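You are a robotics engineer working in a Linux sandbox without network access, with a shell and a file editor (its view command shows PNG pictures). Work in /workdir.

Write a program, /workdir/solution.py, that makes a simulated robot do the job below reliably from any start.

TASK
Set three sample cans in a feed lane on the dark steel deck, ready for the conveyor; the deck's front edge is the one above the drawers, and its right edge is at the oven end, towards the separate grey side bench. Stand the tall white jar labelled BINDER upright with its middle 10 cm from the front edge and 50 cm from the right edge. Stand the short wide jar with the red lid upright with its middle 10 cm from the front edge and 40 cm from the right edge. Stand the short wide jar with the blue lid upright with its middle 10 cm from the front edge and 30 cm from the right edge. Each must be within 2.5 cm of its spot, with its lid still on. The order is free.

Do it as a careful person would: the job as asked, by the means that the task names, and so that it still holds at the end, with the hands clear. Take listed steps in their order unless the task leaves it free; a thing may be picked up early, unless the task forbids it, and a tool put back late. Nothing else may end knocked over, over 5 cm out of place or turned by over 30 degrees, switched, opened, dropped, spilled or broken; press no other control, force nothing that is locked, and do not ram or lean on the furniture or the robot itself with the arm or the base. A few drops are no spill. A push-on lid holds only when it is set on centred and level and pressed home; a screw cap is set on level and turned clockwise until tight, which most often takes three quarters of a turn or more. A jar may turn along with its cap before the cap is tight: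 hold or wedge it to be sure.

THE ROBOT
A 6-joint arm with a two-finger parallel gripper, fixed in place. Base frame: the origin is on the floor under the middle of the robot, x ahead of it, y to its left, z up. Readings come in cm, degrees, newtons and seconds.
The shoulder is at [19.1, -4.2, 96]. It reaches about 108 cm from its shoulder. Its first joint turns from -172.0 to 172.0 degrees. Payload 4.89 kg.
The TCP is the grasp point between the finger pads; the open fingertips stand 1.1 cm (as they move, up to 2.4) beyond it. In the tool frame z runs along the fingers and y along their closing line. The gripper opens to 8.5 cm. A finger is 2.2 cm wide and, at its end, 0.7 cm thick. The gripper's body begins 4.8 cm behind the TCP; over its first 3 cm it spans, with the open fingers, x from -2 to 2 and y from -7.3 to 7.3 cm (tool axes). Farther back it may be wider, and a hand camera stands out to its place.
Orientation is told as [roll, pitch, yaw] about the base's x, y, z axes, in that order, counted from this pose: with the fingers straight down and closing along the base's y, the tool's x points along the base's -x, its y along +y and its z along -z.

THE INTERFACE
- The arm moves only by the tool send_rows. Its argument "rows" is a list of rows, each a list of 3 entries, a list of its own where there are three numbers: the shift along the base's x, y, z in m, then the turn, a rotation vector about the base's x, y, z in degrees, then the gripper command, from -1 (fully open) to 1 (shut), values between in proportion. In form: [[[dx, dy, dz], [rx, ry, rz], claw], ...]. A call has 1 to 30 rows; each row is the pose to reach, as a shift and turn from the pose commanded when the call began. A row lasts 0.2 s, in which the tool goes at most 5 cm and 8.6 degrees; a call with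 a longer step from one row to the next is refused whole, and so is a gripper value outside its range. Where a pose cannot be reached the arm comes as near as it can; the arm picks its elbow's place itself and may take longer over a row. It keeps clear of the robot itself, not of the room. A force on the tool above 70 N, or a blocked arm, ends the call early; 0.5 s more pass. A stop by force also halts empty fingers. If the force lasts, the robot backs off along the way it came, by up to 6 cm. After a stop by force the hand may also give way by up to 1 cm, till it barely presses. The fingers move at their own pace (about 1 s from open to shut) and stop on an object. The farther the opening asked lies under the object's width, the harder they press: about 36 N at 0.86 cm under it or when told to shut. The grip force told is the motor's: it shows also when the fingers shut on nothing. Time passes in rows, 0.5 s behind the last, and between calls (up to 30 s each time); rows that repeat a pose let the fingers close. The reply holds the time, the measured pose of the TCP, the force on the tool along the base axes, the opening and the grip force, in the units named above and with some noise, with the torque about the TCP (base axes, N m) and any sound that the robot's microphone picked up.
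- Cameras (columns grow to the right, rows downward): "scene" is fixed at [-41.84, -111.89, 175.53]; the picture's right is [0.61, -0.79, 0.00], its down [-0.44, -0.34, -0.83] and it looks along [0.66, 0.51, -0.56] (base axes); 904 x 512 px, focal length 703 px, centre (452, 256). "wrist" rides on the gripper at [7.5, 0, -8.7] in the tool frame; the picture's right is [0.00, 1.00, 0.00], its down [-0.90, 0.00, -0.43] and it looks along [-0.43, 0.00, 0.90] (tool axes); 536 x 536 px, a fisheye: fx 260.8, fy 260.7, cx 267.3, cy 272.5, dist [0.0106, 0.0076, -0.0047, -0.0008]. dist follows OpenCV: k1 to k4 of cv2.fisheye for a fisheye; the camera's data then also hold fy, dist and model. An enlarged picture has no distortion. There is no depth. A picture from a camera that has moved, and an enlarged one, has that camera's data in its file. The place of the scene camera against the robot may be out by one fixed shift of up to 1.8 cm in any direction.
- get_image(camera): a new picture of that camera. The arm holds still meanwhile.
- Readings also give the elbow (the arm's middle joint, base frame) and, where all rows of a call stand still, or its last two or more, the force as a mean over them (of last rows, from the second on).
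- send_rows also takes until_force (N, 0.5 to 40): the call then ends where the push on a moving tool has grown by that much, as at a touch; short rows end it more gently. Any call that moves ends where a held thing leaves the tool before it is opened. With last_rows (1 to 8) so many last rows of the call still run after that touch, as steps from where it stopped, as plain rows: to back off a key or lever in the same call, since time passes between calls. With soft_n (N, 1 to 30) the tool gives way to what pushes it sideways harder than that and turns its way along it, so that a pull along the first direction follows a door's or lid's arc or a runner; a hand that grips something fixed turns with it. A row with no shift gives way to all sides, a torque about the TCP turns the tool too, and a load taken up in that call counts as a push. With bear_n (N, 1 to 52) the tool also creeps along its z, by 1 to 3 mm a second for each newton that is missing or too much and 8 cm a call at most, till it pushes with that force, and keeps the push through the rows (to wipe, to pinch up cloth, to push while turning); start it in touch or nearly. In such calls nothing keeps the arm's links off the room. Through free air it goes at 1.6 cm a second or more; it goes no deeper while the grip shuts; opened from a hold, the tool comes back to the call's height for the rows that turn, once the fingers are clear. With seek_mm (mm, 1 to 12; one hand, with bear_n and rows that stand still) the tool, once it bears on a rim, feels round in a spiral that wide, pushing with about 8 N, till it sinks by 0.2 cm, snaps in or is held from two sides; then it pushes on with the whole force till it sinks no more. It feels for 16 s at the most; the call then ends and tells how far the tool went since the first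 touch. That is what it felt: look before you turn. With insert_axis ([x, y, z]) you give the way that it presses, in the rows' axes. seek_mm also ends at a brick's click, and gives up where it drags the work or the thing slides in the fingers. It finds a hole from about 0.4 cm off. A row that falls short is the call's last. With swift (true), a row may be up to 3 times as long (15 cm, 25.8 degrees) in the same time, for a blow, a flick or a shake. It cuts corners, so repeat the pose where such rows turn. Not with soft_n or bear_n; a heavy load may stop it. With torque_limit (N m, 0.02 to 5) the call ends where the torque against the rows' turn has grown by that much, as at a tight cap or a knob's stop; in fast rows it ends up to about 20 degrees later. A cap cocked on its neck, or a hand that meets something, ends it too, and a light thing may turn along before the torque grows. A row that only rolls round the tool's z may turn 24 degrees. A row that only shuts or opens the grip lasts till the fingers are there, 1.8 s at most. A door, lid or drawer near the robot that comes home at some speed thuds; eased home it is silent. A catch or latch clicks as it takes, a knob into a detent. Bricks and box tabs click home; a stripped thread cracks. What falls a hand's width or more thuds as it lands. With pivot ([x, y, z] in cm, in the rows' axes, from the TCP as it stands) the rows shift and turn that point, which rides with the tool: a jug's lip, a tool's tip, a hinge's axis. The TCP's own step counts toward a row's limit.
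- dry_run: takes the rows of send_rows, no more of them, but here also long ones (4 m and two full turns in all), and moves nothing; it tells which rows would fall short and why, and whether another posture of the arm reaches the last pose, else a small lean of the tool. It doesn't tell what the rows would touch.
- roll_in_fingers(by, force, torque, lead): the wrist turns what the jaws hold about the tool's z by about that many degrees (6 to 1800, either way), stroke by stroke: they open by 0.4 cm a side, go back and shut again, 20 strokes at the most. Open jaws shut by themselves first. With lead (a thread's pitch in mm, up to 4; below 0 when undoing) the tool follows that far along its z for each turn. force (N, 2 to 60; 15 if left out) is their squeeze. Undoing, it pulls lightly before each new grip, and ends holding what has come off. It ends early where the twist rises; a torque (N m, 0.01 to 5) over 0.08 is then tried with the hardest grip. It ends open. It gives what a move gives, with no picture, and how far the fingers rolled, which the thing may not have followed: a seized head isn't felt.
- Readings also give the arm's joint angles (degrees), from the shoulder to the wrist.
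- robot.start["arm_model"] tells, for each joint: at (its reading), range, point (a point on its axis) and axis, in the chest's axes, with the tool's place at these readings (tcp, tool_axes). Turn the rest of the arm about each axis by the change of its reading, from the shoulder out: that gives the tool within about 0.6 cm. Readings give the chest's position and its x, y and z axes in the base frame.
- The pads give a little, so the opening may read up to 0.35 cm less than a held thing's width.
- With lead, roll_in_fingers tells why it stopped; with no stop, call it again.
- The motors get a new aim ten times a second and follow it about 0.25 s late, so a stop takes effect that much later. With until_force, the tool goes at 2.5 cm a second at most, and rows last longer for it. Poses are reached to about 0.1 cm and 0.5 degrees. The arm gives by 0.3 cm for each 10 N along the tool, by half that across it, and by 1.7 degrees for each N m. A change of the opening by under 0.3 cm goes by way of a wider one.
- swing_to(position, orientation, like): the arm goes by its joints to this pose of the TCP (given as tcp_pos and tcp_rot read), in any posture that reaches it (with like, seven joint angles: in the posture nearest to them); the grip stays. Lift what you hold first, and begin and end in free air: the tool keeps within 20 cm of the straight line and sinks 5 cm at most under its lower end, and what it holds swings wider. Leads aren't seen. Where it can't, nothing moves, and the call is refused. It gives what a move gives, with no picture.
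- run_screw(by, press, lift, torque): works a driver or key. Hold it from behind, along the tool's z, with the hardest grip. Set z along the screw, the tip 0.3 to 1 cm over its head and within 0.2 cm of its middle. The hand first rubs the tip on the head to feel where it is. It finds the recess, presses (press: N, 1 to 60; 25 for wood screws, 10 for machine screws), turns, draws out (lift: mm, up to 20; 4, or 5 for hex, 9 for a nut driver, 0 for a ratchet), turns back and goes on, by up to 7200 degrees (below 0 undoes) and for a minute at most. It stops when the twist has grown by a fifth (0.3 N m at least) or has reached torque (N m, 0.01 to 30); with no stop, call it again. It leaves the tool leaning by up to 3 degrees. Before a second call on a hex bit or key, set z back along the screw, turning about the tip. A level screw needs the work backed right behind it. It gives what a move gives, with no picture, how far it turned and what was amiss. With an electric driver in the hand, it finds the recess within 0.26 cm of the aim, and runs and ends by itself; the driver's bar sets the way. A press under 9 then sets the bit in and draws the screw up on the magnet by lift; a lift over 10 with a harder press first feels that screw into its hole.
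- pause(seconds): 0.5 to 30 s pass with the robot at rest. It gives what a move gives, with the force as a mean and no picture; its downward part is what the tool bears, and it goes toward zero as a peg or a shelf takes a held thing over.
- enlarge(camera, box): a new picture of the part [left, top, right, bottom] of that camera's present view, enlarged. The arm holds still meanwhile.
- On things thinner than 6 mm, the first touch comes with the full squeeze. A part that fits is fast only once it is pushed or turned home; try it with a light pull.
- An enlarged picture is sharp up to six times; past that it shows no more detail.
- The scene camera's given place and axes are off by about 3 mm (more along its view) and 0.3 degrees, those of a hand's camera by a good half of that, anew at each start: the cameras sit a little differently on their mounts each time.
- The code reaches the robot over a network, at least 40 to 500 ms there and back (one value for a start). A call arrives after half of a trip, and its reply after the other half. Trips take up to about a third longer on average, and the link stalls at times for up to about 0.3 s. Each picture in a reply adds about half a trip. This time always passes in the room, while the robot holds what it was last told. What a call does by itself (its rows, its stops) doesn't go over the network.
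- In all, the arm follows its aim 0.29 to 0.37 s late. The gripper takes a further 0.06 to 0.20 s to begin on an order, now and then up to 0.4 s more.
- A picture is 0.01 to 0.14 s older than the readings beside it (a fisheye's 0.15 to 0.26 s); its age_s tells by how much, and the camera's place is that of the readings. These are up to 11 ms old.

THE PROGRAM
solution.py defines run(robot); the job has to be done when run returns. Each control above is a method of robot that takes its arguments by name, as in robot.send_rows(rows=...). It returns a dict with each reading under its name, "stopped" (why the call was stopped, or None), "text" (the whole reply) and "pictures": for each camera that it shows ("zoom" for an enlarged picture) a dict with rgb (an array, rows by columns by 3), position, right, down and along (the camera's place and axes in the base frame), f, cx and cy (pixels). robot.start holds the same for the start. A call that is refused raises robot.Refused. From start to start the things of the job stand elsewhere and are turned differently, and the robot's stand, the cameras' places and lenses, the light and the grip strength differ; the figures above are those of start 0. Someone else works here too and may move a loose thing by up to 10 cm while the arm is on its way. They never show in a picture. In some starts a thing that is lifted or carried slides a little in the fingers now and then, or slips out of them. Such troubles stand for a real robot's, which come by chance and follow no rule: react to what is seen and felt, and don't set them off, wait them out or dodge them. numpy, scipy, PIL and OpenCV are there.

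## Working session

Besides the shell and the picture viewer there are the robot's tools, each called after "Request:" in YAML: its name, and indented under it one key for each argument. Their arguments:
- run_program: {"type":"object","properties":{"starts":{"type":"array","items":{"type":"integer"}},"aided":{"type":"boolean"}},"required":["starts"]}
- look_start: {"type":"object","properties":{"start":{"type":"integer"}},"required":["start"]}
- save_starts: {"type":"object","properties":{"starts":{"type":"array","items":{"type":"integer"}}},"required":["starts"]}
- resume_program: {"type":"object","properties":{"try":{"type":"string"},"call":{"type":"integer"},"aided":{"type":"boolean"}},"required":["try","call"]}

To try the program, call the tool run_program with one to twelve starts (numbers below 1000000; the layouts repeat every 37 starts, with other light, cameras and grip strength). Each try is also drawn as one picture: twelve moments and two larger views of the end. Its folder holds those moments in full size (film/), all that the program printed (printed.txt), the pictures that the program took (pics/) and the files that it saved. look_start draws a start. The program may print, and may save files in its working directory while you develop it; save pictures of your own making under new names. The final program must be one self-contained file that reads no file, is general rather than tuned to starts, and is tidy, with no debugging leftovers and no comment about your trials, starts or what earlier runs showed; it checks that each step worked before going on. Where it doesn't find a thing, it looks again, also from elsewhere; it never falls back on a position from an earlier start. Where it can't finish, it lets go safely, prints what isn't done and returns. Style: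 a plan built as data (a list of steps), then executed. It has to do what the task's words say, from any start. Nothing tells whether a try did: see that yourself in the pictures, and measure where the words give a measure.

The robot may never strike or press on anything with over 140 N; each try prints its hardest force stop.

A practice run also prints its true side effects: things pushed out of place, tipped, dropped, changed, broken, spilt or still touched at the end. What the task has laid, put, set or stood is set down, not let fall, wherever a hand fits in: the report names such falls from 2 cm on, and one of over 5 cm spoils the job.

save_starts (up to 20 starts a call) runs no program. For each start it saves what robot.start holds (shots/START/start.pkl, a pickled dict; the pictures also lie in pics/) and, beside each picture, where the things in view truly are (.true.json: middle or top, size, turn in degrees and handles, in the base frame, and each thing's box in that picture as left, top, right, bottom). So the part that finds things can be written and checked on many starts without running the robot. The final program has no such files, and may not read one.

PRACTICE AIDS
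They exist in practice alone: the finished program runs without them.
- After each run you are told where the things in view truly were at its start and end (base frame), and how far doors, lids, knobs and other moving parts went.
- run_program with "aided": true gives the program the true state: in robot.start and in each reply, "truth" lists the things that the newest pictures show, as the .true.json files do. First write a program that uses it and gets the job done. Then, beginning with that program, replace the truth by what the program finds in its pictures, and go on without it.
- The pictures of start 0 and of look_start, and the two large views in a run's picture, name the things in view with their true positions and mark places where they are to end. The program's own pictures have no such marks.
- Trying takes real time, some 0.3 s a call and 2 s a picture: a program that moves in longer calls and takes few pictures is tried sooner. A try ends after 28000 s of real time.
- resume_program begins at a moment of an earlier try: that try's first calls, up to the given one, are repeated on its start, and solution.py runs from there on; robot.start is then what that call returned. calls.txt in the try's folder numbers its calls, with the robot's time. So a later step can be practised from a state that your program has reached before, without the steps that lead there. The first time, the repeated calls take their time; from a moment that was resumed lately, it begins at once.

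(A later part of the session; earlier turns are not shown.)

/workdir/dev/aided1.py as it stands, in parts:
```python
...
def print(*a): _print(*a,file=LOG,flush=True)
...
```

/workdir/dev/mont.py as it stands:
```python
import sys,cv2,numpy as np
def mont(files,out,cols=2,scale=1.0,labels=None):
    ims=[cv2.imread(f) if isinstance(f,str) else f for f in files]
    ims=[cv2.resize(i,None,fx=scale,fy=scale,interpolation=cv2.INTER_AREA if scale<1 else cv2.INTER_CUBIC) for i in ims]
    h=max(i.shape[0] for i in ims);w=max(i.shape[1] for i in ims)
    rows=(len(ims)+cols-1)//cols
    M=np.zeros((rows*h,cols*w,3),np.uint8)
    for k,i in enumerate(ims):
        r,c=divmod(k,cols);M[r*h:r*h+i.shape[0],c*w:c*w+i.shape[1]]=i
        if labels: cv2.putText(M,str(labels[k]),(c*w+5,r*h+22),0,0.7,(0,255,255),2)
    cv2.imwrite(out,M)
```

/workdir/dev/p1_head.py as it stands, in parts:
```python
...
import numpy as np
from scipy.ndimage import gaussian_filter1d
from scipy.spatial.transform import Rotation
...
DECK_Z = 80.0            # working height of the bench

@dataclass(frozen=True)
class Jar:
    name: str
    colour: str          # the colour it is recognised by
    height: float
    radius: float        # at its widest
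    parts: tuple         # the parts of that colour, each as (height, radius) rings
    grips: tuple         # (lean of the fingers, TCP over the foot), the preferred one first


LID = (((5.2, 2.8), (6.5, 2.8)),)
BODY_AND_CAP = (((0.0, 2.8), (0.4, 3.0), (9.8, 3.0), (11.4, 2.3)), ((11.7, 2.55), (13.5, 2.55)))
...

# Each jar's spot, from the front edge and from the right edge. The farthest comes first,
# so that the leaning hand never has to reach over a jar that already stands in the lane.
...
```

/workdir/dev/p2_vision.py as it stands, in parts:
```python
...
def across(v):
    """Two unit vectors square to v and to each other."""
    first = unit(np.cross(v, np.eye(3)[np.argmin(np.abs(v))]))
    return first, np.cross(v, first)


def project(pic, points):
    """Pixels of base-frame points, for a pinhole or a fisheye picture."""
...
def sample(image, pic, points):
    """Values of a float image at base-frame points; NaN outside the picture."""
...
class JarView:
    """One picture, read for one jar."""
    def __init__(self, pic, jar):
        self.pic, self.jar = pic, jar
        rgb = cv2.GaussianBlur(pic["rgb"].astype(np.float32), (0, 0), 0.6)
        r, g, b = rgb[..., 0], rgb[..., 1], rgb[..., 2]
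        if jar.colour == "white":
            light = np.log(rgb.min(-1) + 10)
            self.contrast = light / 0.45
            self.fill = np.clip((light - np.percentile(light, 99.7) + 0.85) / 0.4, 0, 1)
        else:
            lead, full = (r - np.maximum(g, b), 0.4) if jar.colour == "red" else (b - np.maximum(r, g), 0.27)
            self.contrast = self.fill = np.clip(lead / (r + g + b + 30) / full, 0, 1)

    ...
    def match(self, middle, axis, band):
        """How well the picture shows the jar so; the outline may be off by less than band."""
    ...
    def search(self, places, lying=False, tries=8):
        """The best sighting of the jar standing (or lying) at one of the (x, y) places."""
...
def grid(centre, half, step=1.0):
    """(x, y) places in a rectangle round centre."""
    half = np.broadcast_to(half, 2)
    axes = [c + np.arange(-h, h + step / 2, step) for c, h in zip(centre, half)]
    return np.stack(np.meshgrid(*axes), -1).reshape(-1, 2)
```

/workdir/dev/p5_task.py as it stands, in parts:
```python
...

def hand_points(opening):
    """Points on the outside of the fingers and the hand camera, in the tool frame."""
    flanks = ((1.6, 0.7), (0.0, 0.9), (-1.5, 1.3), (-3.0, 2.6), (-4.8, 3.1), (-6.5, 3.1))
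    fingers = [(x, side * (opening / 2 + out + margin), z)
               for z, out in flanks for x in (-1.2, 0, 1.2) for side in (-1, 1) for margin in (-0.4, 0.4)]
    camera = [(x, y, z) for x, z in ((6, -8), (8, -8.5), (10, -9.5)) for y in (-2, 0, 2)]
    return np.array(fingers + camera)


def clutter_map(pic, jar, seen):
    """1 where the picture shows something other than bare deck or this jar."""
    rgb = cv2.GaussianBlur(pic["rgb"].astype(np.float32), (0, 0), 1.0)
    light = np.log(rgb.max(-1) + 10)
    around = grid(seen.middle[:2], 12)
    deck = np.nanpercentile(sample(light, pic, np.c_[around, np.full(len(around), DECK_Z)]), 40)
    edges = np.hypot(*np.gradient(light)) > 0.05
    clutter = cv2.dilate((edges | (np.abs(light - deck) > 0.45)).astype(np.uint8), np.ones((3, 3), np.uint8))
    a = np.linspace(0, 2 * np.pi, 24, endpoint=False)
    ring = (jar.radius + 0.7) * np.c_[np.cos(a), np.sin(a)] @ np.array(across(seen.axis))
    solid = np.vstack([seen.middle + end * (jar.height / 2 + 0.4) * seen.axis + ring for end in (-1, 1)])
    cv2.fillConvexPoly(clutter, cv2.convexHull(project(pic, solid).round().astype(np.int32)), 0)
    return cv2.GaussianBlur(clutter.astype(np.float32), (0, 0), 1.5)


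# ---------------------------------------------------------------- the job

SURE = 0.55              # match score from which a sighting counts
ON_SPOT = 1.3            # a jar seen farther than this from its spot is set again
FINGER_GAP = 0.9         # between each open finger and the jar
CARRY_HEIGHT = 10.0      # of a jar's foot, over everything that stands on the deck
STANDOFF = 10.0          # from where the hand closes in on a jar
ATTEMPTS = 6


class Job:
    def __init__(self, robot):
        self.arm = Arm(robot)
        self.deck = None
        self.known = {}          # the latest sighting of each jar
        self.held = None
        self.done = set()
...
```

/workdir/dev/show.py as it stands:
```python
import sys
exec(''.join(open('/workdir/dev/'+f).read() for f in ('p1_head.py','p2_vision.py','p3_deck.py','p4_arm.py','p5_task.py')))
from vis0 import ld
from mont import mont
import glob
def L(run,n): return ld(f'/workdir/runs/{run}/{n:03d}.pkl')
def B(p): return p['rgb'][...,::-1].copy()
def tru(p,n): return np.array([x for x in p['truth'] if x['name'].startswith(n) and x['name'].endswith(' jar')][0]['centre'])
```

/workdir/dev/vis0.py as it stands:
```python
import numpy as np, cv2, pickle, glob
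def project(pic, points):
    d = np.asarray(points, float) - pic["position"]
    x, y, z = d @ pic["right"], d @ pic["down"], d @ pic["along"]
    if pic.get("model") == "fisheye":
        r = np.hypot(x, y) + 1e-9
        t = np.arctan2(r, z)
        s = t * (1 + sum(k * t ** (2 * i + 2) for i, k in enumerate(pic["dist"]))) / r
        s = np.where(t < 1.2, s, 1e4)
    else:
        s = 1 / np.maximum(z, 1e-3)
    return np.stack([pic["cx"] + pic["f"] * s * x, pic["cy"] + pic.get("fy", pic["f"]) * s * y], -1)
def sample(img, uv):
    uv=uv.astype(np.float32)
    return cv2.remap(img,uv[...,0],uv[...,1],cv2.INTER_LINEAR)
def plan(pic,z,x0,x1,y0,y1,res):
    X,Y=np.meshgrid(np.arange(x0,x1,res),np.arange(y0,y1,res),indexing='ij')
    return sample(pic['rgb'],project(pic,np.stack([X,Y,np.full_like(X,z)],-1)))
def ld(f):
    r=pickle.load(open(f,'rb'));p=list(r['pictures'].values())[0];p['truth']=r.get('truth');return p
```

View /workdir/dev/v.png

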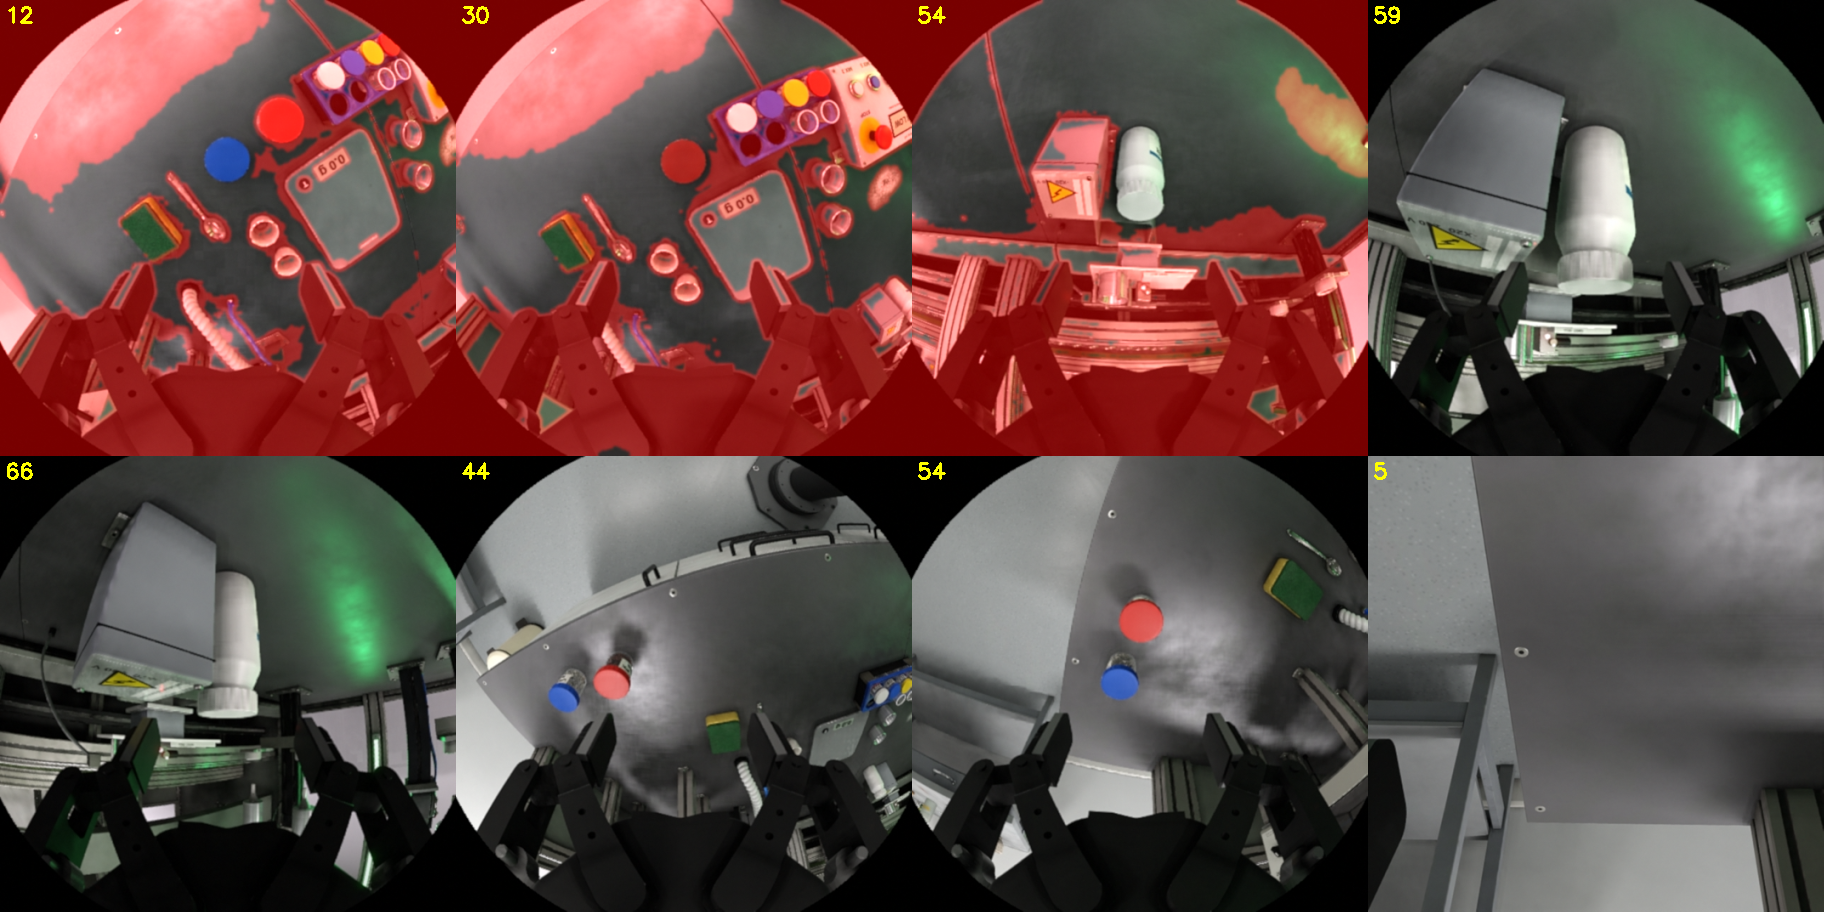

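```bash
cd /workdir/dev; python3 - <<'E'
exec(open('show.py').read())
def ray(p,uv):
    x=(uv[0]-p['cx'])/p['f'];y=(uv[1]-p['cy'])/p['fy'];r=np.hypot(x,y);t=r
    for _ in range(5): t=r/(1+sum(k*t**(2*i+2) for i,k in enumerate(p['dist'])))
    return np.sin(t)*(x*p['right']+y*p['down'])/r+np.cos(t)*p['along']
def tri(obs):
    A=0;b=0
    for p,uv in obs:
        d=ray(p,uv);M=np.eye(3)-np.outer(d,d);A=A+M;b=b+M@p['position']
    return np.linalg.solve(A,b)
a,b,c=[L('009_start55',n) for n in (54,59,66)]
f=lambda x,y,ox,oy:((x-ox)/.85,(y-oy)/.85)
print(tri([(b,f(1398,222,1368,0)),(c,f(74,688,0,456))]),tri([(b,f(1543,240,1368,0)),(c,f(215,686,0,456))]))
ims=[]
for p in (a,b,c):
    im=B(p);x0,x1,y0,y1,z1=105.7,112.5,-1.8,4.8,92.4
    C=np.array([[x,y,z] for x in (x0,x1) for y in (y0,y1) for z in (80,z1)])
    for i in range(8):
        for j in range(i):
            if (C[i]!=C[j]).sum()==1: cv2.polylines(im,[project(p,np.linspace(C[i],C[j],12)).round().astype(np.int32)],False,(0,255,255),1)
    ims.append(im[40:360,:320])
mont(ims,'v.png',3,1.4)
E
```

```text
[106.68701305  -1.9229065   93.3348893 ] [104.85276302   5.43438533  92.69733342]
```

View /workdir/dev/v.png

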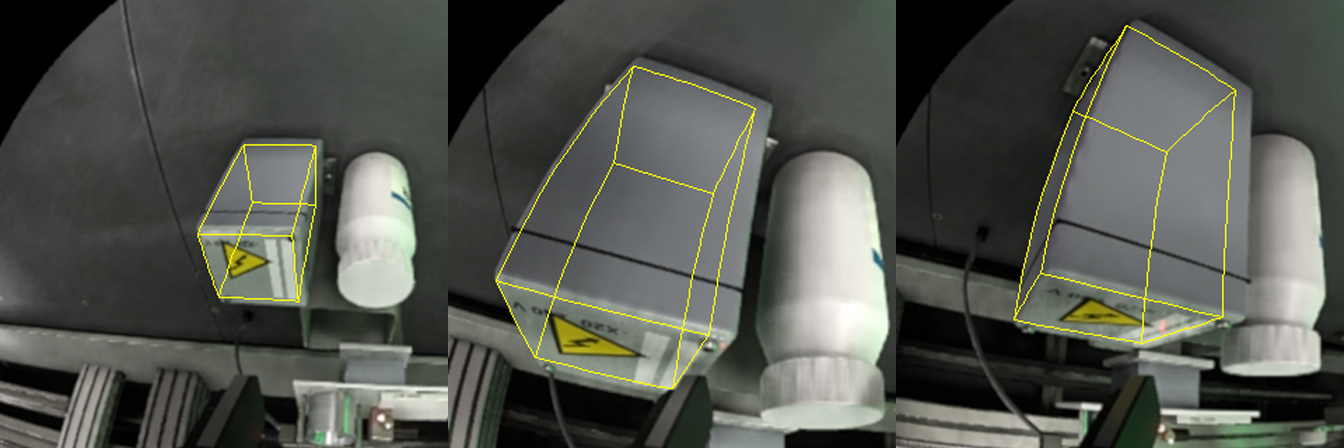

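```bash
cd /workdir/dev
grep -h "sight white" ../runs/009_start{46,48,61}/log.txt | sed -E 's/.*middle=array\(\[(.*)\]\), axis.*score=(....).*/\1 \2/' | tr -s ' ' | tr '\n' ';'; grep -h "choose_grip white" ../runs/009_start{46,48,61}/log.txt
python3 - <<'E'
s=open('p1_head.py').read()
s=s.replace('''@dataclass(frozen=True)
class Jar:''','''@dataclass(frozen=True)
class Grip:
    height: float        # of the TCP over the jar's foot
    width: float         # of the jar there
    opening: float       # of the fingers as they close in
    leans: tuple         # of the fingers from straight down; more lean reaches farther
    cost: float = 0.0


@dataclass(frozen=True)
class Jar:''')
s=s.replace('''    grips: tuple         # (lean of the fingers, TCP over the foot), the preferred one first
''','''    grips: tuple
''')
a=s.index('BLUE = ');b=s.index('# Each jar')
s=s[:a]+'''# A deep grip where there is room, a high and narrow one where the jar stands close to something.
SHORT_GRIPS = (Grip(4.4, 5.6, 7.4, (20, 30)), Grip(6.2, 5.6, 6.5, (20, 30), cost=4))
TALL_GRIPS = (Grip(9.8, 6.0, 7.8, (42, 50, 58)), Grip(13.0, 5.1, 5.9, (42, 50, 58), cost=4))
BLUE = Jar("jar with the blue lid", "blue", 6.5, 2.8, LID, SHORT_GRIPS)
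RED = Jar("jar with the red lid", "red", 6.5, 2.8, LID, SHORT_GRIPS)
WHITE = Jar("BINDER jar", "white", 13.5, 3.0, BODY_AND_CAP, TALL_GRIPS)

'''+s[b:]
s=s.replace('from scipy.ndimage import gaussian_filter1d','from scipy.ndimage import distance_transform_edt, gaussian_filter1d, map_coordinates')
open('p1_head.py','w').write(s)

s=open('p2_vision.py').read()
s=s.replace('0.4) if jar.colour == "red" else (b - np.maximum(r, g), 0.27)','0.25) if jar.colour == "red" else (b - np.maximum(r, g), 0.2)')
open('p2_vision.py','w').write(s)

s=open('p5_task.py').read()
a=s.index('def hand_points');b=s.index('# ---------------------------------------------------------------- the job')
s=s[:a]+'''def hand_points(opening):
    """Points on the outside of the fingers and the hand camera, in the tool frame."""
    flanks = ((1.9, 0.7), (0.5, 0.75), (-1.0, 0.9), (-2.0, 1.6), (-3.2, 2.6), (-4.8, 3.1), (-6.5, 3.1))
    fingers = [(x, side * (opening / 2 + out), z) for z, out in flanks for x in (-1.1, 0, 1.1) for side in (-1, 1)]
    camera = [(x, y, z) for x, z in ((6, -8), (8, -8.5), (10, -9.5)) for y in (-2, 0, 2)]
    return np.array(fingers + camera)


class Surroundings:
    """The bare deck round a jar: in each direction it ends at the first edge that a picture shows."""
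    HALF, CELL = 16.0, 0.2

    def __init__(self, pic, jar, seen):
        self.centre = seen.middle[:2]
        size = round(2 * self.HALF / self.CELL) + 1
        cells = grid(self.centre, self.HALF, self.CELL).reshape(size, size, 2)
        floor = np.dstack([cells, np.full((size, size), DECK_Z)])
        light = np.nan_to_num(sample(np.log(pic["rgb"].astype(np.float32) + 10), pic, floor), nan=2.3)
        light = cv2.GaussianBlur(cv2.medianBlur(light, 5), (0, 0), 0.8)
        edges = np.hypot(*np.gradient(light, self.CELL, axis=(0, 1))).max(-1) > 0.33

        a = np.linspace(0, 2 * np.pi, 24, endpoint=False)
        ring = (jar.radius + 0.6) * np.c_[np.cos(a), np.sin(a)] @ np.array(across(seen.axis))
        solid = np.vstack([seen.middle + end * (jar.height / 2 + 0.5) * seen.axis + ring for end in (-1, 1)])
        own = np.zeros(pic["rgb"].shape[:2], np.float32)
        cv2.fillConvexPoly(own, cv2.convexHull(project(pic, solid).round().astype(np.int32)), 1)
        edges &= ~(sample(own, pic, floor) > 0.5)

        offsets = cells - self.centre
        radius = np.linalg.norm(offsets, axis=-1)
        sector = (np.degrees(np.arctan2(offsets[..., 1], offsets[..., 0])) // 5).astype(int) % 72
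        bare = np.full(72, np.inf)
        np.minimum.at(bare, sector[edges], radius[edges] + self.CELL)
        taken = radius >= bare[sector]
        self.distance = self.CELL * (distance_transform_edt(~taken) - distance_transform_edt(taken))

    def clearance(self, points):
        """How far the deck is bare round the places under these points; below zero over a thing."""
        index = (points[:, :2] - self.centre + self.HALF) / self.CELL
        return map_coordinates(self.distance, index.T[::-1], order=1, mode="nearest")


'''+s[b:]
open('p5_task.py','w').write(s)
E
python3 - <<'E'
exec(open('show.py').read())
ims=[];lab=[]
import re
def over(run,col):
    out=[];last=None
    for l in open(f'../runs/{run}/log.txt'):
        m=re.match(r'(\d+) get_image',l)
        if m: last=int(m[1])
        if 'choose_grip '+col in l: return last
for run,jar,nm in (('009_start55',BLUE,'lime'),('009_start55',RED,'iron'),('009_start61',BLUE,'lime'),('009_start61',RED,'iron'),('009_start55',WHITE,'bind'),('009_start46',WHITE,'bind'),('009_start61',WHITE,'bind'),('009_start48',WHITE,'bind')):
    p=L(run,over(run,jar.colour));seen=JarView(p,jar).search(grid(tru(p,nm)[:2],5));S=Surroundings(p,jar,seen)
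    cells=grid(S.centre,16,.2).reshape(161,161,2);im=np.nan_to_num(sample(p['rgb'].astype(np.float32),p,np.dstack([cells,np.full((161,161),80)])))[...,::-1].copy()
    im[...,2]+=70*(S.distance<0);im=cv2.resize(np.clip(im,0,255).astype(np.uint8),None,fx=2.5,fy=2.5);cv2.circle(im,(201,201),int(jar.radius*12.5),(0,255,255));cv2.circle(im,(201,201),int(5*12.5),(0,255,0));ims.append(im)
mont(ims,'v.png',4,1)
E
```

```text
112.45, -8.97, 86.75 0.84;112.25, -8.67, 86.75 0.97;112.3 , -8.62, 86.75 0.88;112.3 , -8.62, 86.75 0.70; 31.05, -63.16, 86.75 0.75; 31.05, -63.16, 86.75 0.74; 31.05, -63.16, 86.75 0.75; 31.05, -63.16, 86.75 0.75;85.28, 13.23, 86.75 0.99;85.28, 13.28, 86.75 1.0);85.28, 13.28, 86.75 0.99;85.33, 13.33, 86.75 0.96; 31.17, -57.52, 86.75 0.76; 31.22, -57.52, 86.75 0.75; 31.17, -57.52, 86.75 0.76; 31.22, -57.52, 86.75 0.77;104.36, -9.76, 86.75 0.98;104.31, -9.71, 86.75 0.98;104.41, -9.81, 86.75 0.87;104.46, -9.76, 86.75 0.68; 30.62, -67.62, 86.75 0.69; 30.67, -67.57, 86.75 0.69; 30.67, -67.62, 86.75 0.69; 30.67, -67.57, 86.75 0.70;    choose_grip white -> Pose(position=array([112.25,  -8.67,  89.6 ]), azimuth=np.float64(10.336592975379046), lean=50)
    choose_grip white -> Pose(position=array([85.28, 13.28, 89.9 ]), azimuth=np.float64(29.510296751927704), lean=38)
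    choose_grip white -> Pose(position=array([104.31,  -9.71,  89.9 ]), azimuth=np.float64(29.35702489462465), lean=38)
```

View /workdir/dev/v.png

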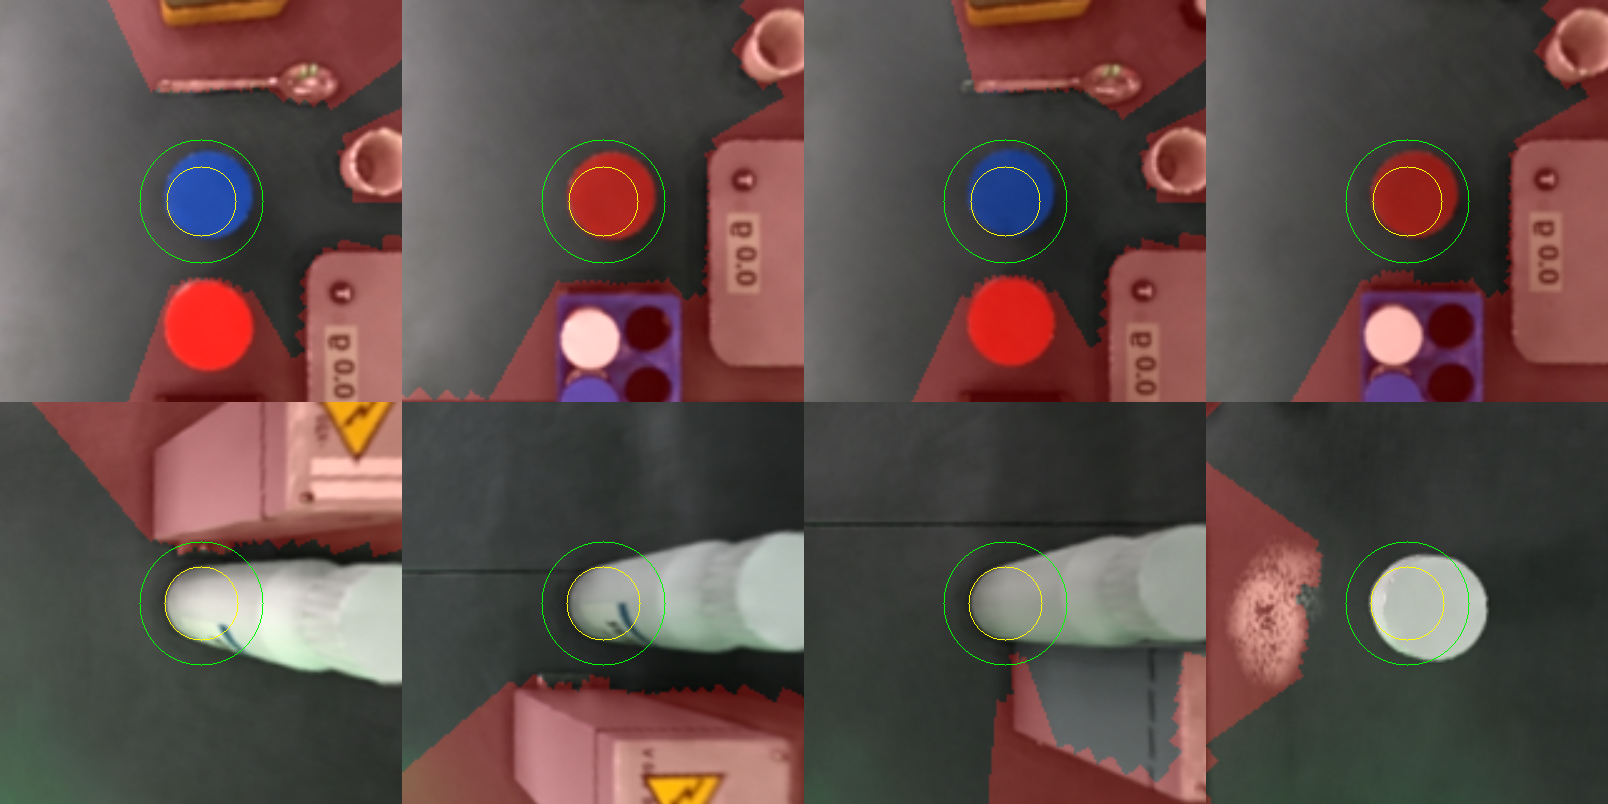

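```bash
cd /workdir; ls dev runs; cat dev/mk.sh; cat dev/p1_head.py dev/p2_vision.py
```

```text
dev:
aided1.py
kin.py
lib0.py
m0.png
m1.png
m2.png
m3.png
m4.png
mk.sh
mont.py
p1_head.py
p2_vision.py
p3_deck.py
p4_arm.py
p5_task.py
p9_dev.py
pk.py
show.py
t2.py
t3.py
t_edge.py
t_jar.py
v.png
vis0.py

runs:
003_start9
004_start7
005_start0
006_start0
007_start0
008_start1
008_start12
008_start2
008_start3
008_start4
008_start5
008_start7
008_start9
009_start46
009_start48
009_start55
009_start61
#!/bin/bash
cd /workdir/dev
if [ "$1" = final ]; then cat p1_head.py p2_vision.py p3_deck.py p4_arm.py p5_task.py > ../solution.py
else cat p1_head.py p2_vision.py p3_deck.py p4_arm.py p5_task.py p9_dev.py $1 > ../solution.py; fi
python3 -m py_compile ../solution.py && rm -rf ../__pycache__
"""Stand three sample jars in a feed lane on the deck.

The hand camera measures the deck's front and right edges and finds each jar by
fitting its outline. Lengths are in cm, angles in degrees, forces in newtons.
"""
from dataclasses import dataclass
from itertools import combinations

import cv2
import numpy as np
from scipy.ndimage import distance_transform_edt, gaussian_filter1d, map_coordinates
from scipy.spatial.transform import Rotation

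UP = np.array([0.0, 0.0, 1.0])
DECK_Z = 80.0            # working height of the bench


@dataclass(frozen=True)
class Grip:
    height: float        # of the TCP over the jar's foot
    width: float         # of the jar there
    opening: float       # of the fingers as they close in
    leans: tuple         # of the fingers from straight down; more lean reaches farther
    cost: float = 0.0


@dataclass(frozen=True)
class Jar:
    name: str
    colour: str          # the colour it is recognised by
    height: float
    radius: float        # at its widest
    parts: tuple         # the parts of that colour, each as (height, radius) rings
    grips: tuple


LID = (((5.2, 2.8), (6.5, 2.8)),)
BODY_AND_CAP = (((0.0, 2.8), (0.4, 3.0), (9.8, 3.0), (11.4, 2.3)), ((11.7, 2.55), (13.5, 2.55)))
# A deep grip where there is room, a high and narrow one where the jar stands close to something.
SHORT_GRIPS = (Grip(4.4, 5.6, 7.4, (20, 30)), Grip(6.2, 5.6, 6.5, (20, 30), cost=4))
TALL_GRIPS = (Grip(9.8, 6.0, 7.8, (42, 50, 58)), Grip(13.0, 5.1, 5.9, (42, 50, 58), cost=4))
BLUE = Jar("jar with the blue lid", "blue", 6.5, 2.8, LID, SHORT_GRIPS)
RED = Jar("jar with the red lid", "red", 6.5, 2.8, LID, SHORT_GRIPS)
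WHITE = Jar("BINDER jar", "white", 13.5, 3.0, BODY_AND_CAP, TALL_GRIPS)

# Each jar's spot, from the front edge and from the right edge. The farthest comes first,
# so that the leaning hand never has to reach over a jar that already stands in the lane.
SPOTS = {BLUE: (10, 30), RED: (10, 40), WHITE: (10, 50)}

PLAN = [
    ("measure_deck",),
    *[("stand_on_spot", jar) for jar in SPOTS],
    ("check_lane",),
]


class Trouble(Exception):
    """A step did not work out."""


# ---------------------------------------------------------------- geometry

def unit(v):
    return v / (np.linalg.norm(v, axis=-1, keepdims=True) + 1e-9)


def level(azimuth):
    """Horizontal unit vector(s) of that azimuth."""
    a = np.radians(azimuth)
    return np.stack([np.cos(a), np.sin(a), np.zeros_like(a)], -1)


def across(v):
    """Two unit vectors square to v and to each other."""
    first = unit(np.cross(v, np.eye(3)[np.argmin(np.abs(v))]))
    return first, np.cross(v, first)


def project(pic, points):
    """Pixels of base-frame points, for a pinhole or a fisheye picture."""
    d = np.asarray(points, float) - pic["position"]
    x, y, z = d @ pic["right"], d @ pic["down"], d @ pic["along"]
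    if pic.get("model") == "fisheye":
        r = np.hypot(x, y) + 1e-9
        t = np.arctan2(r, z)
        scale = t * (1 + sum(k * t ** (2 * i + 2) for i, k in enumerate(pic["dist"]))) / r
        scale = np.where(t < 1.1, scale, 1e3)
    else:
        scale = 1 / np.maximum(z, 1e-3)
    return np.stack([pic["cx"] + pic["f"] * scale * x,
                     pic["cy"] + pic.get("fy", pic["f"]) * scale * y], -1)


def sample(image, pic, points):
    """Values of a float image at base-frame points; NaN outside the picture."""
    uv = np.clip(project(pic, points), -9, 9999).astype(np.float32)
    flat = uv.reshape(-1, 2)
    rows = np.vstack([flat, np.zeros((-len(flat) % 128, 2), np.float32)]).reshape(-1, 128, 2)
    values = cv2.remap(image, rows, None, cv2.INTER_LINEAR, borderValue=(np.nan,) * 4)
    return values.reshape(-1, *image.shape[2:])[:len(flat)].reshape(uv.shape[:-1] + image.shape[2:])


def climb(score, start, steps, rounds=4):
    """Pattern search for the maximum of score, halving the steps each round."""
    best, steps = np.array(start, float), np.array(steps, float)
    value = score(best)
    for _ in range(rounds):
        for _ in range(12):
            trials = [best + sign * move for move in np.diag(steps) for sign in (1, -1)]
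            values = [score(trial) for trial in trials]
            if max(values) <= value:
                break
            best, value = trials[int(np.argmax(values))], max(values)
        steps /= 2
    return best


# ---------------------------------------------------------------- finding the jars

@dataclass
class Sighting:
    middle: np.ndarray
    axis: np.ndarray     # from the foot to the lid
    score: float         # 1 for a perfect match of outline and colour

    @property
    def upright(self):
        return self.axis[2] > 0.9


class JarView:
    """One picture, read for one jar."""

    def __init__(self, pic, jar):
        self.pic, self.jar = pic, jar
        rgb = cv2.GaussianBlur(pic["rgb"].astype(np.float32), (0, 0), 0.6)
        r, g, b = rgb[..., 0], rgb[..., 1], rgb[..., 2]
        if jar.colour == "white":
            light = np.log(rgb.min(-1) + 10)
            self.contrast = light / 0.45
            self.fill = np.clip((light - np.percentile(light, 99.7) + 0.85) / 0.4, 0, 1)
        else:
            lead, full = (r - np.maximum(g, b), 0.25) if jar.colour == "red" else (b - np.maximum(r, g), 0.2)
            self.contrast = self.fill = np.clip(lead / (r + g + b + 30) / full, 0, 1)

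    def outline(self, middle, axis):
        """Points round the coloured parts' silhouette, their outward normals, and inner points."""
        eye = self.pic["position"]
        distance = np.linalg.norm(middle - eye)
        ray = (middle - eye) / distance
        plane = np.array(across(ray))
        a = np.linspace(0, 2 * np.pi, 32, endpoint=False)
        circle = np.c_[np.cos(a), np.sin(a)] @ np.array(across(axis))
        hulls = []
        for part in self.jar.parts:
            d = np.vstack([middle + (h - self.jar.height / 2) * axis + r * circle for h, r in part]) - eye
            flat = d @ plane.T * (distance / np.maximum(d @ ray, 0.5))[:, None]
            hulls.append(cv2.convexHull(flat.astype(np.float32))[:, 0])
        rim, normals, inner = [], [], []
        for hull in hulls:
            edges = np.roll(hull, -1, 0) - hull
            lengths = np.linalg.norm(edges, axis=1)
            ends = np.cumsum(lengths)
            along = np.linspace(0, ends[-1], max(int(ends[-1] / 0.4), 8), endpoint=False)
            i = np.searchsorted(ends, along, side="right")
            points = hull[i] + edges[i] * (1 - (ends[i] - along) / lengths[i])[:, None]
            free = np.ones(len(points), bool)
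            for other in (h for h in hulls if h is not hull):
                free &= [cv2.pointPolygonTest(other, p, True) < -0.3 for p in points.tolist()]
            rim.append(points[free])
            normals.append(unit(edges[i][free, ::-1] * [1, -1]))
            inner += [share * points + (1 - share) * points.mean(0) for share in (0.3, 0.7)]
        return (middle + np.vstack(rim) @ plane, np.vstack(normals) @ plane,
                middle + np.vstack(inner) @ plane)

    def match(self, middle, axis, band):
        """How well the picture shows the jar so; the outline may be off by less than band."""
        rim, normals, inner = self.outline(middle, axis)
        if len(rim) == 0:
            return 0.0
        offsets = band * np.array([-1, -0.6, -0.2, 0.2, 0.6, 1])[:, None, None]
        values = sample(self.contrast, self.pic, rim + offsets * normals)
        steps = np.clip(np.nan_to_num(values[:3] - values[:2:-1]), 0, 1)
        fill = np.nan_to_num(sample(self.fill, self.pic, inner)).mean()
        return float(np.average(steps.mean(1), weights=[2, 2, 1]) * fill)

    def fit(self, pose, start, steps):
        """The best sighting near start; pose maps the parameters to (middle, axis)."""
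        pixel = np.linalg.norm(pose(start)[0] - self.pic["position"]) / self.pic["f"]
        fine = max(0.25, 3 * pixel)
        rough = climb(lambda p: self.match(*pose(p), max(1.0, fine)), start, steps, 2)
        best = climb(lambda p: self.match(*pose(p), fine), rough, np.array(steps) / 4, 3)
        return Sighting(*pose(best), self.match(*pose(best), fine))

    def rough_scores(self, middles, axis):
        """Colour on the jar less colour beside it, for many places at once."""
        heights = [h for part in self.jar.parts for h, _ in part]
        count = int(np.ptp(heights) / 2) + 1
        stations = min(heights) + np.ptp(heights) * (np.arange(count) + 0.5) / count
        centres = middles[:, None] + (stations - self.jar.height / 2)[:, None] * axis
        side = self.jar.radius * unit(np.cross(axis, middles - self.pic["position"]))[:, None]
        on, left, right = (
            np.mean([np.nan_to_num(sample(self.fill, self.pic, centres + k * side), nan=unseen)
                     for k in shares], (0, 2))
            for shares, unseen in (((-0.65, 0, 0.65), 0), ((-1.4,), 1), ((1.4,), 1)))
        return on - 0.4 * (left + right)

    def search(self, places, lying=False, tries=8):
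        """The best sighting of the jar standing (or lying) at one of the (x, y) places."""
        z = DECK_Z + (self.jar.radius if lying else self.jar.height / 2)
        headings = np.arange(0, 360, 20.0) if lying else [0.0]
        middles = np.c_[places, np.full(len(places), z)]

        def pose(p):
            return np.array([p[0], p[1], z]), level(p[2]) if lying else UP

        scores = np.array([self.rough_scores(middles, pose([0, 0, h])[1]) for h in headings])
        best = Sighting(middles[0], UP, 0.0)
        for _ in range(tries):
            h, i = np.unravel_index(np.argmax(scores), scores.shape)
            if scores[h, i] < 0.2:
                break
            free = 3 if lying else 2
            found = self.fit(pose, [*places[i], headings[h]][:free], [0.8, 0.8, 12][:free])
            best = max(best, found, key=lambda s: s.score)
            alike = np.cos(np.radians(np.subtract(headings, headings[h]))) > 0.7
            scores[np.ix_(alike, np.linalg.norm(places - places[i], axis=1) < 2.5)] = 0
        return best


def grid(centre, half, step=1.0):
    """(x, y) places in a rectangle round centre."""
    half = np.broadcast_to(half, 2)
    axes = [c + np.arange(-h, h + step / 2, step) for c, h in zip(centre, half)]
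    return np.stack(np.meshgrid(*axes), -1).reshape(-1, 2)
```

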